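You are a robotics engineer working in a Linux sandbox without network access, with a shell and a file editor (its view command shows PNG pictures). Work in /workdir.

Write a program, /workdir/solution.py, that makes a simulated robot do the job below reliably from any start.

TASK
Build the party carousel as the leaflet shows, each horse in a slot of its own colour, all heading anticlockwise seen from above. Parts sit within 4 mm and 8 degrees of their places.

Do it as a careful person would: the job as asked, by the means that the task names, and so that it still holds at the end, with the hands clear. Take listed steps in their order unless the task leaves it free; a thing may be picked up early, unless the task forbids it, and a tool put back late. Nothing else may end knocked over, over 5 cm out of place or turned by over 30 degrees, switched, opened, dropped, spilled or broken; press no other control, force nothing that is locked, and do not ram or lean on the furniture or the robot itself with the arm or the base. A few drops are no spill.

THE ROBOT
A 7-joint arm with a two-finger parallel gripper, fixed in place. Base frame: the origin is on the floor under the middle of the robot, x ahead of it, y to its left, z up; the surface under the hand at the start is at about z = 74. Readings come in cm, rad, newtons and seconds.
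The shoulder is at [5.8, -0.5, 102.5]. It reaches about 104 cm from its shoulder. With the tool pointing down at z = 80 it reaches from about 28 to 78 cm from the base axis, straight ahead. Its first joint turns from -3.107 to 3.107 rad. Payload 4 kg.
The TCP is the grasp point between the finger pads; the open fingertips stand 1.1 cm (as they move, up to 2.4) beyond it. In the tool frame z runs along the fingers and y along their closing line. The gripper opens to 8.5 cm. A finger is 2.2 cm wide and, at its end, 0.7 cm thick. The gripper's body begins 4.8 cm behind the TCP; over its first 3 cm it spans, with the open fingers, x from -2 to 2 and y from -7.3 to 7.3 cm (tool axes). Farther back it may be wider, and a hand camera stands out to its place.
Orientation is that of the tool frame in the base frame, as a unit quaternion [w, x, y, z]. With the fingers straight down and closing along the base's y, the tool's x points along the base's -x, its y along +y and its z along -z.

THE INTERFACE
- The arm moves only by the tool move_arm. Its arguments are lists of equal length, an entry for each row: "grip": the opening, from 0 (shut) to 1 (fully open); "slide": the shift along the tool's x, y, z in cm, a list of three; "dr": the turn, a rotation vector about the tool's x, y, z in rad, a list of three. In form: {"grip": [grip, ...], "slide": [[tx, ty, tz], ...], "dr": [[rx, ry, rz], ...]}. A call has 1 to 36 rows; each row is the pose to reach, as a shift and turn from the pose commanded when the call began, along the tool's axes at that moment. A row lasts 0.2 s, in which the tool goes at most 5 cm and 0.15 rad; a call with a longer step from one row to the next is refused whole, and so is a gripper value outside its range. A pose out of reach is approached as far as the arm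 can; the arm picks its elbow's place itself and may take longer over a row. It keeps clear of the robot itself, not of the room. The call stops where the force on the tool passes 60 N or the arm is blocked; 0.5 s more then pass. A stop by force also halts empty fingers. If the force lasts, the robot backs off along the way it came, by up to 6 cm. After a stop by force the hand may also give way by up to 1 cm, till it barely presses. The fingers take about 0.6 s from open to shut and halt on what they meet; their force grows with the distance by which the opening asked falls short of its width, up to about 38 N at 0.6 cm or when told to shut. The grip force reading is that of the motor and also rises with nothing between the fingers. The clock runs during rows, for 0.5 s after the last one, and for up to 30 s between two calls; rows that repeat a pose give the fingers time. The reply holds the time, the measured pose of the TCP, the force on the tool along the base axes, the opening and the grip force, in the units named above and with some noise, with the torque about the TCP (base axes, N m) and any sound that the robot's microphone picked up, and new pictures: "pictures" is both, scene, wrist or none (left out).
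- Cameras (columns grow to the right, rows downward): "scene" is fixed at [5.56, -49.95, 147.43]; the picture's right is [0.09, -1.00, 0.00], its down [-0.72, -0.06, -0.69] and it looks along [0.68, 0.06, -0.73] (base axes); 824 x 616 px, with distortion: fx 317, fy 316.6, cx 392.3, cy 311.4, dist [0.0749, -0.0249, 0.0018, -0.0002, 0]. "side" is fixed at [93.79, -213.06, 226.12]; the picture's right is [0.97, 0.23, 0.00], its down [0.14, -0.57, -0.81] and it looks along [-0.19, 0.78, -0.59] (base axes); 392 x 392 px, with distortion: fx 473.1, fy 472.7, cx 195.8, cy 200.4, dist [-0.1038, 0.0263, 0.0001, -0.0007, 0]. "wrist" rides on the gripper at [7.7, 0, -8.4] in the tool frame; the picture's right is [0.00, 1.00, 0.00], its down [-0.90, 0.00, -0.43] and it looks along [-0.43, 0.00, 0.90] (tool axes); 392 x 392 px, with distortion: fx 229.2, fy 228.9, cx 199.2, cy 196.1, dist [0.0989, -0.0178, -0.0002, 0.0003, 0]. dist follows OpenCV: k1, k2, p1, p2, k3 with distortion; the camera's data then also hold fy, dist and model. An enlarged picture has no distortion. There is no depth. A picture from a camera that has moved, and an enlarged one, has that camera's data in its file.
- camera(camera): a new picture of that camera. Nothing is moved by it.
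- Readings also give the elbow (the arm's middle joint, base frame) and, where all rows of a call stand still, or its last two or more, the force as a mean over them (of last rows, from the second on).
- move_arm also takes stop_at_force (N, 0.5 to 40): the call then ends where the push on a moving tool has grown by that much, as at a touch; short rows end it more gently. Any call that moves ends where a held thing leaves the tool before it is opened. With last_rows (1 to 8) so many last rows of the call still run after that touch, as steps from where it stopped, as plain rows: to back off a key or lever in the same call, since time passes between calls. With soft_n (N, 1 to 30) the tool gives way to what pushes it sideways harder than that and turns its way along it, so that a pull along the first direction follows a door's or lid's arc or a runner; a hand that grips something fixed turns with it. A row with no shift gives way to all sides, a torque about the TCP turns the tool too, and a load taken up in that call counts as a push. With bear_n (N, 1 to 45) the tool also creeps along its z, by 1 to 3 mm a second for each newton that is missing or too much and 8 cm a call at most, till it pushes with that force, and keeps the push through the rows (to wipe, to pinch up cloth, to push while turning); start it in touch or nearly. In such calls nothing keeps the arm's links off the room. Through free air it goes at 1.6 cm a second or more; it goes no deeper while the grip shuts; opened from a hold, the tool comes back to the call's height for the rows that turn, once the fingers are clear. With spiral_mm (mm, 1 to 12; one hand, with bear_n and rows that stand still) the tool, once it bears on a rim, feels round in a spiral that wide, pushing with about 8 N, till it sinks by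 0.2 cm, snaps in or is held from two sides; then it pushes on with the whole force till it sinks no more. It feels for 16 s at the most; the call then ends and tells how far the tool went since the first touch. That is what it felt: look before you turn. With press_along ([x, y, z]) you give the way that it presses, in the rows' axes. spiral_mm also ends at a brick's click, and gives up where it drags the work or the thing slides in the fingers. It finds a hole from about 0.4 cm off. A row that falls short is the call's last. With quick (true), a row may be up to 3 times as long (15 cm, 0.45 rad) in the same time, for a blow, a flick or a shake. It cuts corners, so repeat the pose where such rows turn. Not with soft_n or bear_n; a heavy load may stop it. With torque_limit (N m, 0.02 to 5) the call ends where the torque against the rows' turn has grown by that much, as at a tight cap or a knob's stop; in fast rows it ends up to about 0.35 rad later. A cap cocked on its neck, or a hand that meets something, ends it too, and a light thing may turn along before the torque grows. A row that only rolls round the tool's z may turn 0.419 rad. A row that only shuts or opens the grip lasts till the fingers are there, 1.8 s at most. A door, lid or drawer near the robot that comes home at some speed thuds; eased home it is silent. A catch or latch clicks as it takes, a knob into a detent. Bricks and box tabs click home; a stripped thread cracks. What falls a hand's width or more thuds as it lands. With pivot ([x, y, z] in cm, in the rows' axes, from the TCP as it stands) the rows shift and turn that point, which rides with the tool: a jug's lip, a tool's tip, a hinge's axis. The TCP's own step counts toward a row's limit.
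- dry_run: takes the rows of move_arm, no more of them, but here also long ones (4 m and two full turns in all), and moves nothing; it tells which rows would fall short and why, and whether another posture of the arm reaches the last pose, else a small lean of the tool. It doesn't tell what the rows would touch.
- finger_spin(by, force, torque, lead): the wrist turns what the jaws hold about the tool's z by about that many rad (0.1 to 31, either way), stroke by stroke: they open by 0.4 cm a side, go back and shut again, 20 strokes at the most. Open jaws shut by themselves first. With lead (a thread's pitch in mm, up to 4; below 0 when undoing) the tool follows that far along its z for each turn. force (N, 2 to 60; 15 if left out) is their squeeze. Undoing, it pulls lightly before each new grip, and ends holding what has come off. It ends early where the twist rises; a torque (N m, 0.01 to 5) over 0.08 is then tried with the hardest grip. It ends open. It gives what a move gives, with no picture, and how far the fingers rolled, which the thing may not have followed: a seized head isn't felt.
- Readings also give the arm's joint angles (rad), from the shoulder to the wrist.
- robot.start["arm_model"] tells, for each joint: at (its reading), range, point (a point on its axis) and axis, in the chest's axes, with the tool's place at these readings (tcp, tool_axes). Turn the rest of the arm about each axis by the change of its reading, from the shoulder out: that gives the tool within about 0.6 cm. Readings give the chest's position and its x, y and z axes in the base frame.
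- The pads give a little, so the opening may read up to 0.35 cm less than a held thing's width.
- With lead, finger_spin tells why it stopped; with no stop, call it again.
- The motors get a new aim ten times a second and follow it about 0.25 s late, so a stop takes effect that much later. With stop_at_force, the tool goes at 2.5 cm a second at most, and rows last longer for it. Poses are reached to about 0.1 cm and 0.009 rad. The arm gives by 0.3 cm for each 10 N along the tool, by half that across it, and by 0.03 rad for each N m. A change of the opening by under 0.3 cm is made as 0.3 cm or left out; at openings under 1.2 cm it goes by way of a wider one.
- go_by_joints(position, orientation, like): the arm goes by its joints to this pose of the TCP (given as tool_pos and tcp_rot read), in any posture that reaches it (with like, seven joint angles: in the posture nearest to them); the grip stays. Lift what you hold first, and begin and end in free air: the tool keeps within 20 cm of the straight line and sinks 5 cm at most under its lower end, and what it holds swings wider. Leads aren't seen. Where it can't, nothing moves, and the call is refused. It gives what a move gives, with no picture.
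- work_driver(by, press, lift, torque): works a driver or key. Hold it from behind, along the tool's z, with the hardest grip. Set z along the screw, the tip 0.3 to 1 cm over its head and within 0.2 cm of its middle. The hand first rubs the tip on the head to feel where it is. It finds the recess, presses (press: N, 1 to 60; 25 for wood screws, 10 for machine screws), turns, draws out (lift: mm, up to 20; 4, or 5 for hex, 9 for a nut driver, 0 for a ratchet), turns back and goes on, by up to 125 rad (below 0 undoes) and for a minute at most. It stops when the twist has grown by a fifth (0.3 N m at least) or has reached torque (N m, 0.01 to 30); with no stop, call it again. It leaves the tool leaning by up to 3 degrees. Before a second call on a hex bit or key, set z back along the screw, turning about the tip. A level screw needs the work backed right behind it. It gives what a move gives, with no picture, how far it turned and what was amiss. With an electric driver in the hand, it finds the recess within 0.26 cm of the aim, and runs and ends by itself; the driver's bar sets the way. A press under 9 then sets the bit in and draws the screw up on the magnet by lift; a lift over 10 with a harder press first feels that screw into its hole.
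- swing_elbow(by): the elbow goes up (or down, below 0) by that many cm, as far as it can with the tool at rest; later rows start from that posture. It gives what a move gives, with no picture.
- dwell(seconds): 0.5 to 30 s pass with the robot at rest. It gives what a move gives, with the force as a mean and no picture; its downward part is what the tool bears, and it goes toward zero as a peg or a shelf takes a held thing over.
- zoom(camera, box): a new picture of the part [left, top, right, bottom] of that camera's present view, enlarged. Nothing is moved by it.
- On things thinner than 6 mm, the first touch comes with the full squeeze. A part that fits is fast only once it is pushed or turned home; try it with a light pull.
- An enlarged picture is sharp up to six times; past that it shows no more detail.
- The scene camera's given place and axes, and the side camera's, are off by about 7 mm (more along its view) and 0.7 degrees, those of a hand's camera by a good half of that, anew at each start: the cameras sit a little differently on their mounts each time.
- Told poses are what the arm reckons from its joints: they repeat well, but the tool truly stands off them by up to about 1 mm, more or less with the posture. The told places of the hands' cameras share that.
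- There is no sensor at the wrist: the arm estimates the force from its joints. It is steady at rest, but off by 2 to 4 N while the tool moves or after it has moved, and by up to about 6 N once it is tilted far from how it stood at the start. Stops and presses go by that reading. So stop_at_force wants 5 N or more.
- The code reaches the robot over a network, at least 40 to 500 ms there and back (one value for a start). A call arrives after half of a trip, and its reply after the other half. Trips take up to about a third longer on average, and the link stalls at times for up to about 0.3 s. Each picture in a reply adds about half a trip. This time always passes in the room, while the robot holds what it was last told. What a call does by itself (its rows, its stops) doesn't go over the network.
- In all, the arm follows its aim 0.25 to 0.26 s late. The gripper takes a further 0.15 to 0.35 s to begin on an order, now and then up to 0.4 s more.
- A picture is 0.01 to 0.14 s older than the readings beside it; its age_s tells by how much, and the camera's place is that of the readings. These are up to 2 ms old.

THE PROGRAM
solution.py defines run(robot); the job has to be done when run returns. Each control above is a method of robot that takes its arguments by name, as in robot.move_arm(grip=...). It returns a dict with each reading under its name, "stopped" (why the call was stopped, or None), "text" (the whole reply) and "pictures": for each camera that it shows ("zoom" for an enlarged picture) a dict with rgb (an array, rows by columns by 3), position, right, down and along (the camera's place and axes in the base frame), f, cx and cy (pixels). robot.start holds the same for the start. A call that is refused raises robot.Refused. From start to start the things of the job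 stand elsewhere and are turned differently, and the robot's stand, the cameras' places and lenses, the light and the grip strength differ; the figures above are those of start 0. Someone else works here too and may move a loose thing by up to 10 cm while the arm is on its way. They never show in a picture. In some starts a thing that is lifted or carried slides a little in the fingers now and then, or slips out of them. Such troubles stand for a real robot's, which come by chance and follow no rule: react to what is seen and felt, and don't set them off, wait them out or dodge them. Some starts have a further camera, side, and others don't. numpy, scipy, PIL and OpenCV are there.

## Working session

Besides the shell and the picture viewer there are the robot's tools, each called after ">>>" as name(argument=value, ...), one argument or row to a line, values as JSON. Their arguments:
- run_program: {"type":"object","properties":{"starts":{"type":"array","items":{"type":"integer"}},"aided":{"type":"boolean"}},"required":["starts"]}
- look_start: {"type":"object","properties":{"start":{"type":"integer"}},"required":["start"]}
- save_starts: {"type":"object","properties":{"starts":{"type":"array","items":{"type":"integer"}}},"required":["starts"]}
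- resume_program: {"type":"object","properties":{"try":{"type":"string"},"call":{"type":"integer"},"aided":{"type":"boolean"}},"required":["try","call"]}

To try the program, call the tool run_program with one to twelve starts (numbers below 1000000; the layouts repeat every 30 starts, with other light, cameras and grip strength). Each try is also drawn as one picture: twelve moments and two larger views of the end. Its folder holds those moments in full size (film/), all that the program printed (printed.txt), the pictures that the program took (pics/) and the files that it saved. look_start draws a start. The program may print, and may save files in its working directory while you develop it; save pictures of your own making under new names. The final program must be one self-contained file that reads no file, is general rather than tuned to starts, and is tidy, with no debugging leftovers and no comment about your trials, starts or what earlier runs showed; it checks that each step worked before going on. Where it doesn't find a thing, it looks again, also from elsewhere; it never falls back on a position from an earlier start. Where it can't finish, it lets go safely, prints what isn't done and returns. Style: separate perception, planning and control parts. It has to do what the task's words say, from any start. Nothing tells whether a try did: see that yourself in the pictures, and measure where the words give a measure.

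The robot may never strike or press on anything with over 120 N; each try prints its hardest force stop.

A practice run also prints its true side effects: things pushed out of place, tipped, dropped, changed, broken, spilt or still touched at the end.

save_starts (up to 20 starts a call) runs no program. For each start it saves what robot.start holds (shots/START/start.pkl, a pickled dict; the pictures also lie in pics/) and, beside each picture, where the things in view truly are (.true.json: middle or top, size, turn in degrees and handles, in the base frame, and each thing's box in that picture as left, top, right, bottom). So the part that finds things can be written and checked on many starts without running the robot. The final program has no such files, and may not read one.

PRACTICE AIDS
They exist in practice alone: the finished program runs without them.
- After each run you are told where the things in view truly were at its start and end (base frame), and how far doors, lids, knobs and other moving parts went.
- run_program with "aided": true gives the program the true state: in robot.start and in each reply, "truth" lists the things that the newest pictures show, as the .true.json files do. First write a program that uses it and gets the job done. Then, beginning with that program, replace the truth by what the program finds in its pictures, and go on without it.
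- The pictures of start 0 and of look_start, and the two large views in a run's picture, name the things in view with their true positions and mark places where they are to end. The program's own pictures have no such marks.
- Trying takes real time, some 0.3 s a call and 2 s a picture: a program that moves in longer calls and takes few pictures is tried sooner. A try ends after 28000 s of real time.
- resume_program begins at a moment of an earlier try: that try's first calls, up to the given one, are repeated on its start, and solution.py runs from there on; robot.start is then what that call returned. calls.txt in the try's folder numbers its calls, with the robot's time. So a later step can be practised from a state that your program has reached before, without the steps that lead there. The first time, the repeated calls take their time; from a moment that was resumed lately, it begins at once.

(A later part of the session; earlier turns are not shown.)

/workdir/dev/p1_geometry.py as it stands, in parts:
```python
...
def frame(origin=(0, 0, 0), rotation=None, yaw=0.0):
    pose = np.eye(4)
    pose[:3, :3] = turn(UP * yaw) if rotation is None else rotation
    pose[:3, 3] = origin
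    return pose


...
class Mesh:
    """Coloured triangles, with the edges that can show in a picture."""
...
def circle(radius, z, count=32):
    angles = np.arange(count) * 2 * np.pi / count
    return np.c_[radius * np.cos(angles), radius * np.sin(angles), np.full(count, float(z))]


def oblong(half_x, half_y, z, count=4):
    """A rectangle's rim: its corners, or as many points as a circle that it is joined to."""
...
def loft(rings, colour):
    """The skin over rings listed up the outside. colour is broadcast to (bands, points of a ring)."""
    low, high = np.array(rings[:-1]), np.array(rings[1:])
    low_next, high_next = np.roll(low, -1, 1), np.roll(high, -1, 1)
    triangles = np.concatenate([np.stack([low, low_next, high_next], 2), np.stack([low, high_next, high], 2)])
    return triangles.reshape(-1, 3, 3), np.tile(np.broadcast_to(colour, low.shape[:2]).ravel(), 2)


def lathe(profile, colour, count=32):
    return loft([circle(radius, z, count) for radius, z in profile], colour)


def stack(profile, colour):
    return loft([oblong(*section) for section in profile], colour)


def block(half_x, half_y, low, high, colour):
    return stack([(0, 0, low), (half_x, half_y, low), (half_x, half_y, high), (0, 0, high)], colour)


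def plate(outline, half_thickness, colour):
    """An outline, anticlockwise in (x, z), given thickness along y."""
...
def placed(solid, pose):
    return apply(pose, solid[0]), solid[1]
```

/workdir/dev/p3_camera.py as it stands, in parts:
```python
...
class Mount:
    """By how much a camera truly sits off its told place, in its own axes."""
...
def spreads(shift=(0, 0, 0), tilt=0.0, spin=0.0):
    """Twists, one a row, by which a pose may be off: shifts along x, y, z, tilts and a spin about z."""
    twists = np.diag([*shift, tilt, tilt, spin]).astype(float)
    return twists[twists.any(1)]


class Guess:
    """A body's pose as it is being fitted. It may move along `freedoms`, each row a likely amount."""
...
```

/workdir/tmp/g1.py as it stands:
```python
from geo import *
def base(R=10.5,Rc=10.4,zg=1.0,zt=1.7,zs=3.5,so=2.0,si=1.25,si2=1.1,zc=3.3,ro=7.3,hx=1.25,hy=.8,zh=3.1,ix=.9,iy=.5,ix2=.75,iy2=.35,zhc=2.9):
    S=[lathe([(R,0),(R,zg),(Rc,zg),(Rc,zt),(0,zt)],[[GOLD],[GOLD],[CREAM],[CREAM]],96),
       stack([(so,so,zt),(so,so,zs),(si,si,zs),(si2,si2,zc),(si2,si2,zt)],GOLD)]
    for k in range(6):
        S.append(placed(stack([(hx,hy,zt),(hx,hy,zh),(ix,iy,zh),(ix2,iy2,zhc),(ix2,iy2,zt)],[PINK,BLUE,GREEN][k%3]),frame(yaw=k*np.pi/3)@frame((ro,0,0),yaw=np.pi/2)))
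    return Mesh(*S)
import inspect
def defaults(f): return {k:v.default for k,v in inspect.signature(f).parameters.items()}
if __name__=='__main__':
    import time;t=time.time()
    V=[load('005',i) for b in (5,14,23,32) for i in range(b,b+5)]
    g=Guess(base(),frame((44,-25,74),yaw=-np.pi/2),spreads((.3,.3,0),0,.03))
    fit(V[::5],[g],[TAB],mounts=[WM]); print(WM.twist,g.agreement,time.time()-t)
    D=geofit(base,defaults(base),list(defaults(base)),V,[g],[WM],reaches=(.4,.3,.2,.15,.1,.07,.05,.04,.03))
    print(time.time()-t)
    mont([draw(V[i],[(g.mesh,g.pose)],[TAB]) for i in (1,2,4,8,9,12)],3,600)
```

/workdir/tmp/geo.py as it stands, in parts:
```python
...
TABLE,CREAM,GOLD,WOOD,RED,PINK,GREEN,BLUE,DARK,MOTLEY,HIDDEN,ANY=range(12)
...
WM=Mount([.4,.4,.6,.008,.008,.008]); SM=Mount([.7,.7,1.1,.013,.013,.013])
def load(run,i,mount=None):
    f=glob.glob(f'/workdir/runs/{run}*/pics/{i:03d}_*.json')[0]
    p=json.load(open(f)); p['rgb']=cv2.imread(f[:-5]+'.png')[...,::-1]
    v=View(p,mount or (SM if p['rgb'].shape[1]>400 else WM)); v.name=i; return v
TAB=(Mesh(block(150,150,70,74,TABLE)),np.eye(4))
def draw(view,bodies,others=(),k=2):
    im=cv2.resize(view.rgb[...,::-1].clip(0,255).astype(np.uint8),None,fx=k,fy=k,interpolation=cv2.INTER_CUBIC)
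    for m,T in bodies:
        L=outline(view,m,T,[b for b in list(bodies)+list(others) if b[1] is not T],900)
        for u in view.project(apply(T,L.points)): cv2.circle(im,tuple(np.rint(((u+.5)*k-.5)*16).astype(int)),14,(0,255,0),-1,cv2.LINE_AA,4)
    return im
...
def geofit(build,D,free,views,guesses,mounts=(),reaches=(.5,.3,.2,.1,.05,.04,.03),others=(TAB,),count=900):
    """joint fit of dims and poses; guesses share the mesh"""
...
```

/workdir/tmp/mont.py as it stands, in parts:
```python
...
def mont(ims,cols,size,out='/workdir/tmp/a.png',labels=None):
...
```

View /workdir/tmp/a.png

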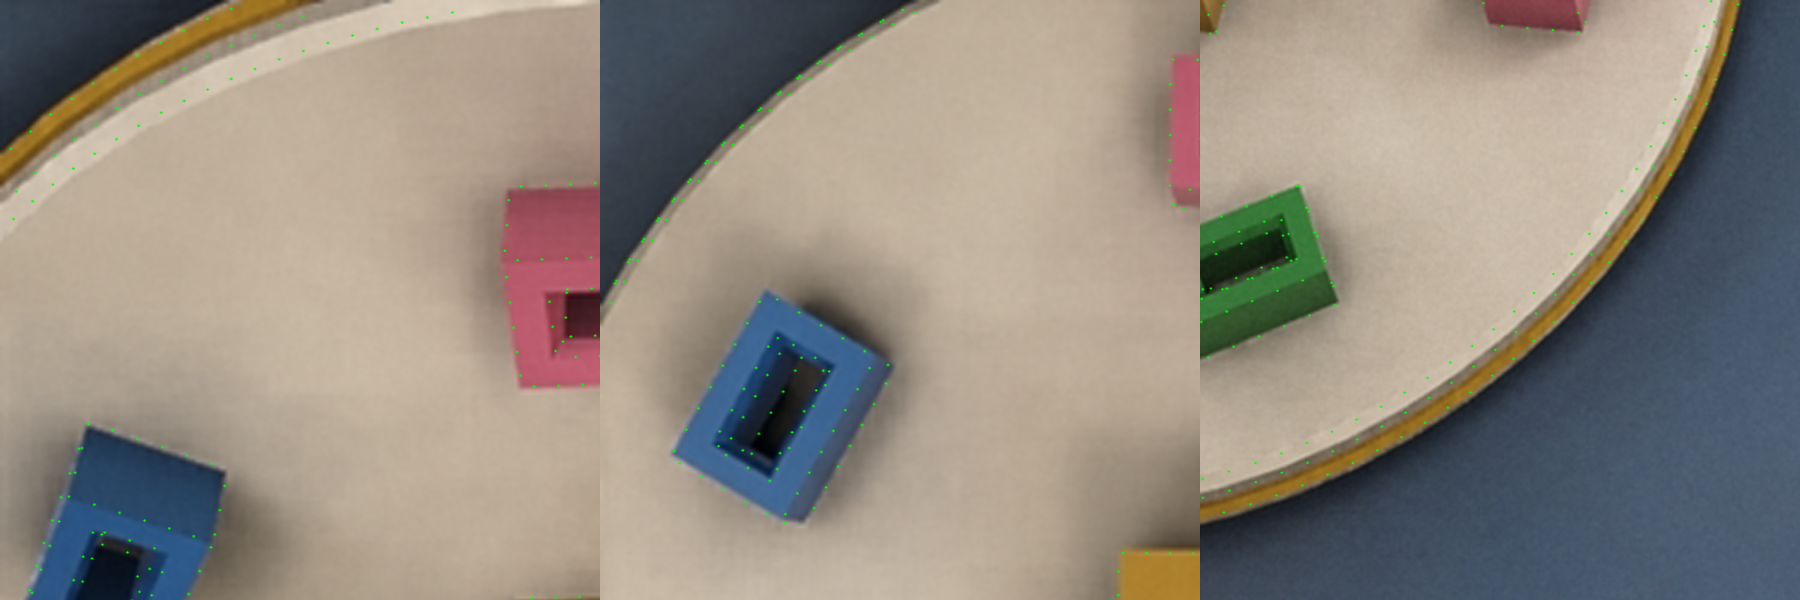

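```bash
cd /workdir/tmp; cat > g6.py <<'E'
from g1 import *
def base(R=10.55,Rc=10.5,z0=.95,zg=1.3,zb=1.6,Rt=10.3,zt=1.8,zs=3.5,so=1.85,si=1.15,si2=1.04,zc=3.3,ro=7.42,hx=1.24,hy=.83,zh=3.0,ix=.84,iy=.44,ix2=.74,iy2=.34,zhc=2.8):
    S=[lathe([(0,z0),(R,z0),(R,zg),(Rc,zg),(Rc,zb),(Rt,zt),(0,zt)],[[GOLD],[GOLD],[GOLD],[CREAM],[CREAM],[CREAM]],96),
       stack([(so,so,zt),(so,so,zs),(si,si,zs),(si2,si2,zc),(si2,si2,zt)],GOLD)]
    for k in range(6):
        S.append(placed(stack([(hx,hy,zt),(hx,hy,zh),(ix,iy,zh),(ix2,iy2,zhc),(ix2,iy2,zt)],[PINK,BLUE,GREEN][k%3]),frame(yaw=k*np.pi/3)@frame((ro,0,0),yaw=np.pi/2)))
    return Mesh(*S)
def loose(V):
    Ms={}
    for v in V:
        v.told=v.pose; v.mount=Ms.setdefault(tuple(v.told[:3,3].round(0)),Mount([.04,.04,.04,.001,.001,.001]))
    return list(Ms.values())
WM.twist[:]=np.load('wm.npy')
import io,contextlib
def quiet(*a,**k):
    b=io.StringIO()
    with contextlib.redirect_stdout(b): D=geofit(*a,**k)
    print('\n'.join(l for l in b.getvalue().splitlines() if 'mount' not in l)); return D
ims=[]
def run(build,V,T,show=(),spin=.05,skip=(),r=(.15,.1,.07,.05,.04,.03),dz=0,**kw):
    D=defaults(build); g=Guess(build(),T,spreads((.3,.3,dz),kw.get('tilt',0),spin)); print(build.__name__); Ms=loose(V)
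    fit(V,[g],kw.get('others',[TAB]),reaches=(.4,.2))
    D=quiet(build,D,[k for k in D if k not in skip],V,[g],Ms,reaches=r,others=kw.get('others',[TAB]))
    for i in show: ims.append(draw(V[i],[(g.mesh,g.pose)],kw.get('others',[TAB])))
    return g
if __name__=='__main__':
  ids=[int(f.split('/')[-1][:3]) for f in sorted(glob.glob('/workdir/runs/007*/pics/*.json'))][3:-1]
  V=[load('007',i) for i in ids[1::2]]+[load('005',i) for b in (5,14,23,32) for i in range(b+1,b+5)]
  run(base,V,frame((43.96,-24.95,74),yaw=-np.pi/2),skip=('zs','zc','zhc'),r=(.06,.05,.04,.03),show=(4,))
  def deck(R=9.78,z0=0.1,Rc=9.7,zt=.5,rh=2.0,zh=1.9,s=1.04,ro=6.4,r1=2.1,r2=1.88,r3=1.78,zr=1.2,zc=1.0):
    S=[loft([circle(R,z0,96),circle(R,zt,96),circle(Rc,zt,96),circle(rh,zt,96),circle(rh,zh,96),oblong(s,s,zh,96),oblong(s,s,zt,96),oblong(s,s,0,96)],[[GOLD],[GOLD],[CREAM],[GOLD],[GOLD],[GOLD],[CREAM]])]
    for k in range(4): S.append(placed(lathe([(r1,zt),(r1,zr),(r2,zr),(r3,zc),(r3,zt)],GOLD),frame(yaw=np.pi/4+k*np.pi/2)@frame((ro,0,0))))
    return Mesh(*S)
  run(deck,[load('005',i) for b in (42,51,60) for i in range(b+1,b+4)],frame((41.45,-51.65,74),yaw=np.radians(-11.7)),r=(.08,.05,.04,.03),show=(2,))
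  def canopy(R=6.9,zr=.6,rh=1.6,zc=2.9,zt=4.4,r1=.75,r2=.63,z2=4.2):
    st=np.where(np.arange(64)//4%2,CREAM,RED); go=np.full(64,GOLD)
    return Mesh(lathe([(R,0),(R,zr),(rh,zc),(rh,zt),(r1,zt),(r2,z2),(r2,3.0),(0,3.0)],[st,st,go,go,go,go,go],64))
  run(canopy,[load('005',i) for b in (69,76,83) for i in range(b+1,b+3)],frame((56.7,-4.8,74),yaw=np.radians(92)),show=(4,),r=(.1,.06,.04,.03,.03))
  def flag(rp=.58,zp=1.25,rb=.9,zb=2.7,rs=.25,zt=6.0,xt=2.7,zm=5.15,z1=4.3,z2=5.9,h=.1):
    return Mesh(lathe([(0,0),(rp-.1,0),(rp,.2),(rp,zp),(rb,zp),(rb,zb),(rs,zb),(rs,zt),(0,zt)],GOLD),plate([(.2,z1),(xt,zm),(.2,z2)],h,GOLD))
  run(flag,[load('005',i) for i in (91,97,105)],frame((62.3,-27.38,74),yaw=np.radians(105)),show=(1,))
  def jar(r=1.7,z1=3.4,rl=1.7,zt=4.2,z0=.15,rt=1.6,z2=4.1):
    return Mesh(lathe([(0,0),(r-.15,0),(r,z0),(r,z1),(rl,z1),(rl,z2),(rt,zt),(0,zt)],[[MOTLEY]]*3+[[GOLD]]*4))
  run(jar,[load('005',i) for i in (92,98,106)],frame((64.6,-18.3,74)),show=(0,),spin=0)
  def column(s=1.0,z1=1.8,r=1.8,z2=10.0,z3=13.6,s2=.8,zt=14.,s0=1.0):
    st=np.where(np.arange(32)//4%2,CREAM,RED)
    return Mesh(lathe([(0,z1),(r,z1),(r,z2),(0,z2)],st),block(s0,s0,0,z1,WOOD),stack([(s,s,z2),(s,s,z3),(s2,s2,zt),(0,0,zt)],WOOD))
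  run(column,[load('005',i) for i in (112,113,114,120,121,122)],frame((66.8,-40.6,74),yaw=np.radians(-111)),show=(2,))
  H=[(-2.9,4.2),(-2.42,3.95),(-2.3,4.9),(-2.1,4.95),(-2.1,4.4),(-1.75,3.9),(-1.72,2.88),(-1.25,2.88),(-1.12,3.7),(-.8,4.02),(.82,4.02),(.83,2.96),(1.3,2.96),(1.5,4.0),(2.2,4.0),(2.4,3.36),(2.8,3.46),(2.72,4.38),(1.93,4.7),(2.1,5.95),(2.68,5.72),(2.9,6.08),(2.2,6.95),(1.85,7.15),(1.65,7.55),(1.3,6.8),(.55,5.62),(-.85,5.62),(-2.3,5.7),(-2.8,5.25)]
  names=[a+str(i) for i in range(len(H)) for a in 'xz']
  src='def horse(px=.4,h=.3,zt=9.2,tx=.7,tz=1.8,s0=-.85,s1=.55,sz=4.8,'+','.join(f'{n}={v}' for n,v in zip(names,np.ravel(H)))+'):\n return Mesh(plate(np.reshape(['+','.join(names)+'],(-1,2)),h,PINK),block(tx,.3,0,tz,GOLD),block(px,.3,tz,4.03,GOLD),block(px,.3,5.66,zt,GOLD),placed(block((s1-s0)/2,.32,sz,5.67,CREAM),frame(((s0+s1)/2,0,0))))'
  exec(src)
  sock=(Mesh(stack([(1.2,.8,0),(1.2,.8,1.4),(.8,.4,1.4),(.8,.4,0)],WOOD),block(20,20,-1,0,WOOD)),frame((39.5,3.4,75),yaw=np.radians(-96)))
  run(horse,[load('006',i) for i in (20,28,36)],frame((39.5,3.4,75),yaw=np.radians(-96)),show=(0,1,2),others=[sock],tilt=.01,r=(.1,.07,.05,.04,.03))
  mont(ims,5,392)
E
python3 g6.py
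```

```text
base
R=10.531(16), Rc=10.535(7), z0=1.028(160), zg=1.202(29), zb=1.561(11), Rt=10.353(6), zt=1.782(4), so=1.846(1), si=1.156(3), si2=1.038(3), ro=7.415(3), hx=1.246(1), hy=0.835(1), zh=2.980(3), ix=0.855(3), iy=0.445(2), ix2=0.739(3), iy2=0.327(2)
 pose [ 43.976 -24.947  74.   ] -90.06 lean 0.0 agree 0.76
 med px [0.1, 0.14, 0.1, 0.12, 0.13, 0.12, 0.1, 0.15, 0.1, 0.15, 0.11, 0.83, 0.14, 0.12, 0.19, 0.13, 0.12, 0.12, 0.2, 0.11, 0.1, 0.14, 0.16, 0.63, 0.26, 0.18, 0.2]
deck
R=9.870(12), z0=0.111(300), Rc=9.870(12), zt=0.494(16), rh=2.000(3), zh=1.889(15), s=1.036(3), ro=6.411(7), r1=2.108(3), r2=1.880(3), r3=1.790(4), zr=1.194(16), zc=1.039(21)
 pose [ 41.417 -51.612  74.   ] -12.07 lean 0.0 agree 0.74
 med px [0.2, 0.22, 0.13, 0.1, 0.23, 0.2, 0.12, 0.18, 0.15]
canopy
R=6.918(9), zr=0.586(13), rh=1.603(3), zc=2.938(11), zt=4.385(12), r1=0.786(6), r2=0.633(9), z2=4.170(21)
 pose [56.727 -4.773 74.   ] 91.57 lean 0.0 agree 0.92
 med px [0.17, 0.18, 0.13, 0.18, 0.21, 0.19]
flag
rp=0.558(12), zp=1.186(22), rb=0.904(3), zb=2.594(19), rs=0.252(2), zt=5.997(18), xt=2.715(11), zm=5.095(19), z1=4.293(19), z2=5.898(18), h=0.108(3)
 pose [ 62.276 -27.385  74.   ] 103.64 lean 0.0 agree 0.94
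 med px [0.11, 0.1, 0.19]
jarTraceback (most recent call last):
  File "/workdir/tmp/g6.py", line 44, in <module>
    run(jar,[load('005',i) for i in (92,98,106)],frame((64.6,-18.3,74)),show=(0,),spin=0)
    ~~~^^^^^^^^^^^^^^^^^^^^^^^^^^^^^^^^^^^^^^^^^^^^^^^^^^^^^^^^^^^^^^^^^^^^^^^^^^^^^^^^^^
  File "/workdir/tmp/g6.py", line 23, in run
    D=quiet(build,D,[k for k in D if k not in skip],V,[g],Ms,reaches=r,others=kw.get('others',[TAB]))
  File "/workdir/tmp/g6.py", line 17, in quiet
    with contextlib.redirect_stdout(b): D=geofit(*a,**k)
                                          ~~~~~~^^^^^^^^
  File "/workdir/tmp/geo.py", line 34, in geofit
    dE={k:(build(**{**D,k:D[k]+1e-3}).edges-E)/1e-3 for k in free}
           ~~~~~~~~~~~~~~~~~~~~~~~~~~~~~~~~^~
ValueError: operands could not be broadcast together with shapes (576,2,3) (480,2,3) 
```

View /workdir/tmp/a.png

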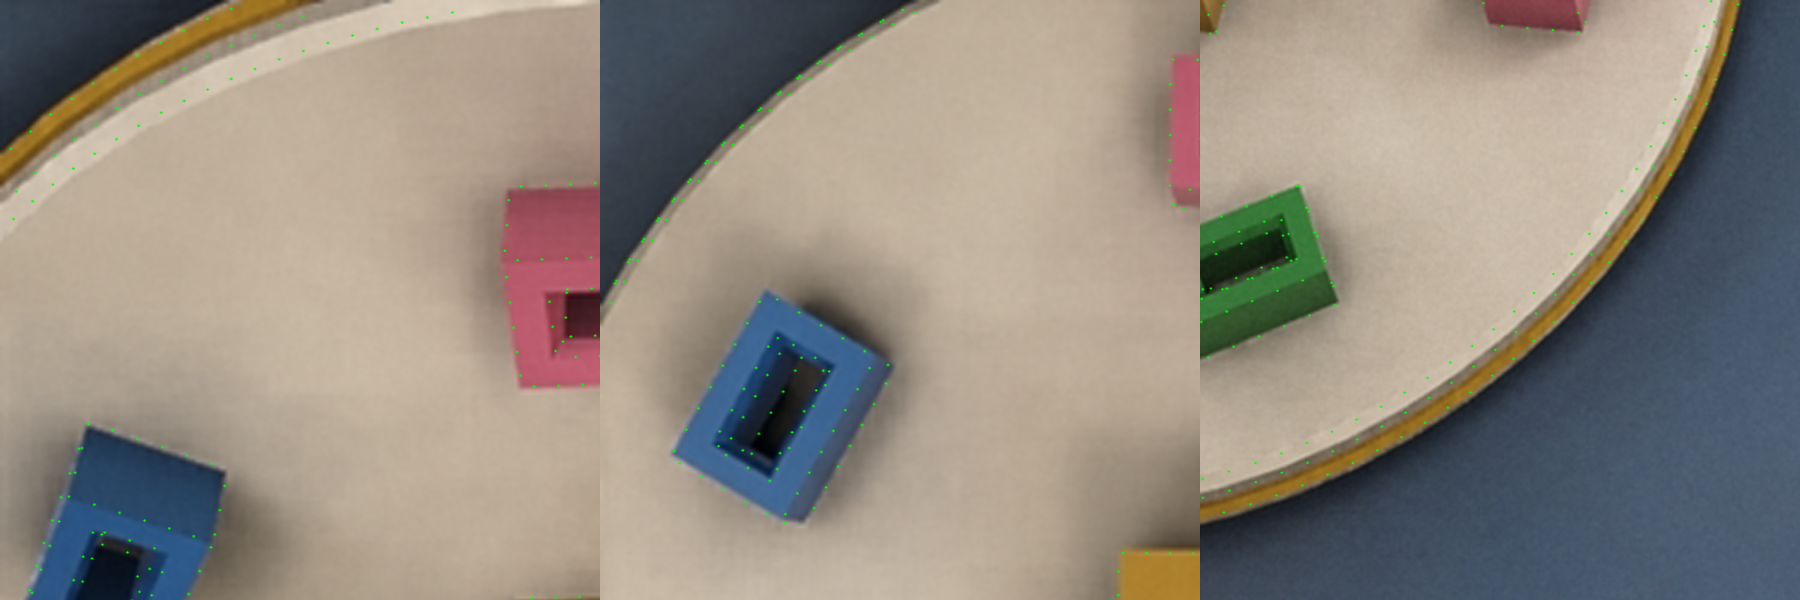

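```bash
cd /workdir/tmp; sed -i 's/def jar(r=1.7,z1=3.4,rl=1.7,/def jar(r=1.69,z1=3.4,rl=1.7,/; s/^  run(base,/  0 and run(base,/; s/^  run(canopy,/  0 and run(canopy,/; s/^  run(flag,/  0 and run(flag,/; s/R=9.78,z0=0.1,Rc=9.7/R=9.87,z0=0.1,Rc=9.72/; s/r=(.08,.05,.04,.03),show=(2,))/r=(.04,.03,.03),show=(1,))/' g6.py; python3 g6.py
```

```text
deck
R=9.871(12), z0=0.104(300), Rc=9.870(12), zt=0.494(16), rh=2.000(3), zh=1.889(15), s=1.036(3), ro=6.411(7), r1=2.108(3), r2=1.880(3), r3=1.791(4), zr=1.193(16), zc=1.041(21)
 pose [ 41.415 -51.613  74.   ] -12.07 lean 0.0 agree 0.75
 med px [0.19, 0.24, 0.16, 0.1, 0.22, 0.19, 0.12, 0.19, 0.15]
jar
r=1.685(3), z1=3.263(6), rl=1.685(4), zt=4.065(7), z0=0.130(7), rt=1.687(3), z2=4.065(8)
 pose [ 64.577 -18.242  74.   ] 0.0 lean 0.0 agree 0.72
 med px [0.2, 0.22, 0.34]
column
s=1.004(2), z1=1.562(17), r=1.808(3), z2=9.913(16), z3=13.624(19), s2=0.805(8), zt=13.928(19), s0=0.999(9)
 pose [ 66.82 -40.59  74.  ] -111.23 lean 0.0 agree 0.69
 med px [0.2, 0.11, 0.18, 0.15, 0.21, 0.15]
horse
px=0.368(7), h=0.294(4), zt=9.255(14), tx=0.705(17), tz=1.780(31), s0=-0.861(14), s1=0.577(15), sz=4.826(16), x0=-2.951(20), z0=4.175(41), x1=-2.451(44), z1=3.857(69), x2=-2.316(41), z2=4.864(117), x3=-2.143(66), z3=4.982(218), x4=-2.133(45), z4=4.454(94), x5=-1.741(35), z5=3.846(89), x6=-1.748(22), z6=2.836(70), x7=-1.267(42), z7=2.835(66), x8=-1.125(48), z8=3.674(99), x9=-0.778(80), z9=4.017(31), x10=0.856(82), z10=4.025(32), x11=0.848(33), z11=2.924(67), x12=1.327(36), z12=2.926(58), x13=1.562(37), z13=4.022(50), x14=2.255(55), z14=3.969(52), x15=2.436(35), z15=3.337(66), x16=2.858(23), z16=3.453(61), x17=2.753(20), z17=4.426(32), x18=1.830(59), z18=4.758(51), x19=2.125(40), z19=5.988(54), x20=2.709(50), z20=5.738(38), x21=2.965(21), z21=6.062(46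), x22=2.347(104), z22=6.896(105), x23=1.945(100), z23=7.210(103), x24=1.717(22), z24=7.616(44), x25=1.363(112), z25=6.801(217), x26=0.567(37), z26=5.655(29), x27=-0.823(279), z27=5.650(23), x28=-2.347(26), z28=5.725(28), x29=-2.845(19), z29=5.196(42)
 pose [39.493  3.385 75.   ] -96.48 lean 0.19 agree 0.73
 med px [0.18, 0.42, 0.3]
```

View /workdir/tmp/a.png

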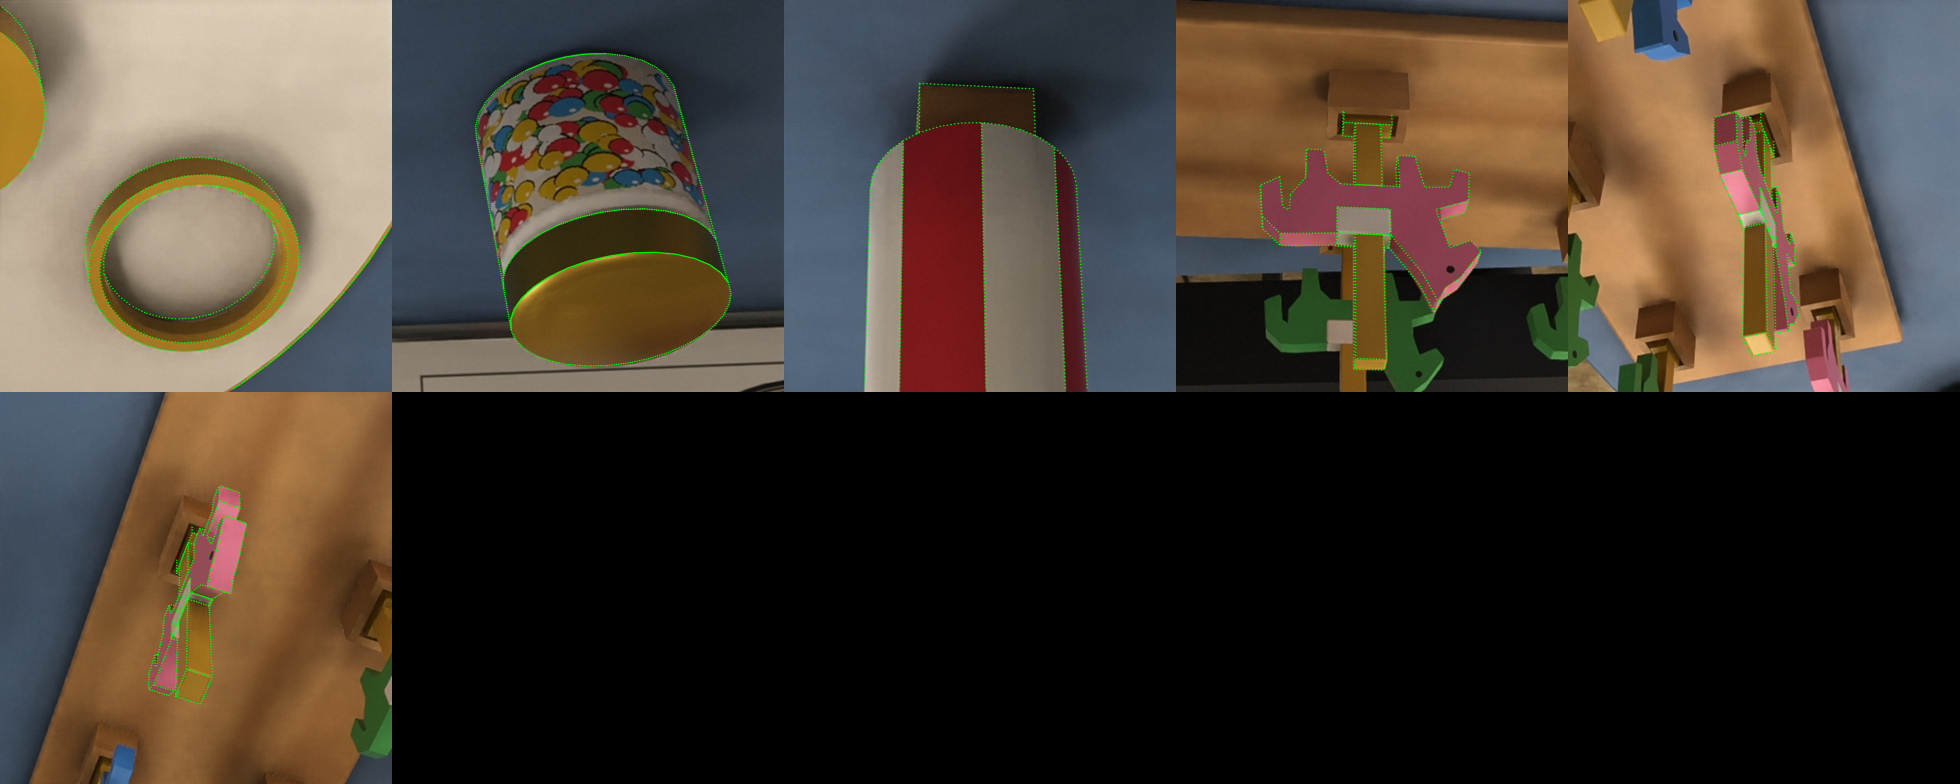

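```bash
cd /workdir; ls; ls dev tmp runs; cat dev/p0_head.py dev/p1_geometry.py
```

```text
dev
pics
runs
shots
solution.py
start0
tmp
dev:
p0_head.py
p1_geometry.py
p3_camera.py

runs:
001_start0
004_start0
005_start0
006_start0
007_start0

tmp:
__pycache__
a.png
b.png
base_lib.py
col.py
g1.py
g2.py
g3.py
g4.py
g5.py
g6.py
geo.py
m.py
mont.py
t.py
t2.py
t3.py
wm.npy
"""Builds the party carousel in the order of its leaflet.

Lengths are in cm, angles in rad, forces in N. A pose is a 4 x 4 matrix in the
robot's base frame unless its name says otherwise. The file has five parts:
geometry, the shapes of the parts, perception, planning, control and the job.
"""
import itertools
from collections import namedtuple

import cv2
import numpy as np
from scipy import ndimage
from scipy.spatial import cKDTree
from scipy.spatial.transform import Rotation


# =============================================================================
# Geometry
# =============================================================================

UP = np.array([0.0, 0.0, 1.0])


def turn(vector):
    """The rotation matrix of a rotation vector."""
    return cv2.Rodrigues(np.asarray(vector, float))[0]


def turn_vector(rotation):
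    return Rotation.from_matrix(rotation).as_rotvec()


def frame(origin=(0, 0, 0), rotation=None, yaw=0.0):
    pose = np.eye(4)
    pose[:3, :3] = turn(UP * yaw) if rotation is None else rotation
    pose[:3, 3] = origin
    return pose


def inverse(pose):
    return frame(-pose[:3, :3].T @ pose[:3, 3], pose[:3, :3].T)


def apply(pose, points):
    return np.asarray(points, float) @ pose[:3, :3].T + pose[:3, 3]


def shifted(pose, shift):
    return frame(pose[:3, 3] + shift, pose[:3, :3])


def nudged(pose, twist, about):
    """The pose turned by twist[3:] about a point and shifted by twist[:3]."""
    rotation = turn(twist[3:])
    return frame(about + twist[:3] - rotation @ about, rotation) @ pose


def unit(vector):
    vector = np.asarray(vector, float)
    return vector / np.maximum(np.linalg.norm(vector, axis=-1, keepdims=True), 1e-12)


def wrap(angle, period=2 * np.pi):
    return (angle + period / 2) % period - period / 2


def yaw_of(pose):
    return np.arctan2(pose[1, 0], pose[0, 0])


def lean_of(pose):
    """The angle between the pose's z axis and the vertical."""
    return np.arccos(np.clip(pose[2, 2], -1, 1))


def gap(first, second):
    """The distance and the angle between two poses."""
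    return (np.linalg.norm(first[:3, 3] - second[:3, 3]),
            np.linalg.norm(turn_vector(first[:3, :3].T @ second[:3, :3])))


class Mesh:
    """Coloured triangles, with the edges that can show in a picture."""

    def __init__(self, *solids):
        triangles = np.concatenate([solid[0] for solid in solids])
        colours = np.concatenate([solid[1] for solid in solids])
        normals = np.cross(triangles[:, 1] - triangles[:, 0], triangles[:, 2] - triangles[:, 0])
        solid = np.linalg.norm(normals, axis=1) > 1e-7
        self.triangles, self.colours, self.normals = triangles[solid], colours[solid], unit(normals[solid])
        corners = self.triangles.reshape(-1, 3)
        self.centre = (corners.min(0) + corners.max(0)) / 2
        self.radius = np.linalg.norm(corners - self.centre, axis=1).max()
        ids = np.unique(corners.round(5) + 0.0, axis=0, return_inverse=True)[1].reshape(-1, 3)
        users = {}
        for face, corner in itertools.product(range(len(ids)), range(3)):
            key = frozenset((ids[face, corner], ids[face, (corner + 1) % 3]))
            users.setdefault(key, []).append((face, corner))
        face, corner, other = np.array([(*used[0], used[-1][0]) for used in users.values()]).T
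        self.edges = np.stack([self.triangles[face, corner], self.triangles[face, (corner + 1) % 3]], 1)
        self.sides = np.c_[face, other]
        self.sharp = ((face == other) | (self.colours[face] != self.colours[other])
                      | ((self.normals[face] * self.normals[other]).sum(1) < 0.85))


def circle(radius, z, count=32):
    angles = np.arange(count) * 2 * np.pi / count
    return np.c_[radius * np.cos(angles), radius * np.sin(angles), np.full(count, float(z))]


def oblong(half_x, half_y, z, count=4):
    """A rectangle's rim: its corners, or as many points as a circle that it is joined to."""
    if count == 4:
        rim = np.array([[1, -1], [1, 1], [-1, 1], [-1, -1]], float)
    else:
        rim = circle(1, 0, count)[:, :2]
        rim /= np.abs(rim).max(1, keepdims=True)
    return np.c_[rim * [half_x, half_y], np.full(count, float(z))]


def loft(rings, colour):
    """The skin over rings listed up the outside. colour is broadcast to (bands, points of a ring)."""
    low, high = np.array(rings[:-1]), np.array(rings[1:])
    low_next, high_next = np.roll(low, -1, 1), np.roll(high, -1, 1)
    triangles = np.concatenate([np.stack([low, low_next, high_next], 2), np.stack([low, high_next, high], 2)])
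    return triangles.reshape(-1, 3, 3), np.tile(np.broadcast_to(colour, low.shape[:2]).ravel(), 2)


def lathe(profile, colour, count=32):
    return loft([circle(radius, z, count) for radius, z in profile], colour)


def stack(profile, colour):
    return loft([oblong(*section) for section in profile], colour)


def block(half_x, half_y, low, high, colour):
    return stack([(0, 0, low), (half_x, half_y, low), (half_x, half_y, high), (0, 0, high)], colour)


def plate(outline, half_thickness, colour):
    """An outline, anticlockwise in (x, z), given thickness along y."""
    outline = np.array(outline, float)
    left, ears = list(range(len(outline))), []
    while len(left) > 2:
        for k in range(len(left)):
            ear = [left[k - 2], left[k - 1], left[k]]
            (ax, az), (bx, bz) = outline[ear[1:]] - outline[ear[0]]
            corners = outline[ear].astype(np.float32)
            if ax * bz > az * bx and all(cv2.pointPolygonTest(corners, outline[i].tolist(), False) < 0
                                         for i in left if i not in ear):
                break
        ears.append(ear)
        left.remove(ear[1])
    front, back = (np.insert(outline, 1, y, 1) for y in (-half_thickness, half_thickness))
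    triangles = np.concatenate([front[ears], back[ears][:, ::-1], loft([back, front], colour)[0]])
    return triangles, np.full(len(triangles), colour)


def placed(solid, pose):
    return apply(pose, solid[0]), solid[1]
```

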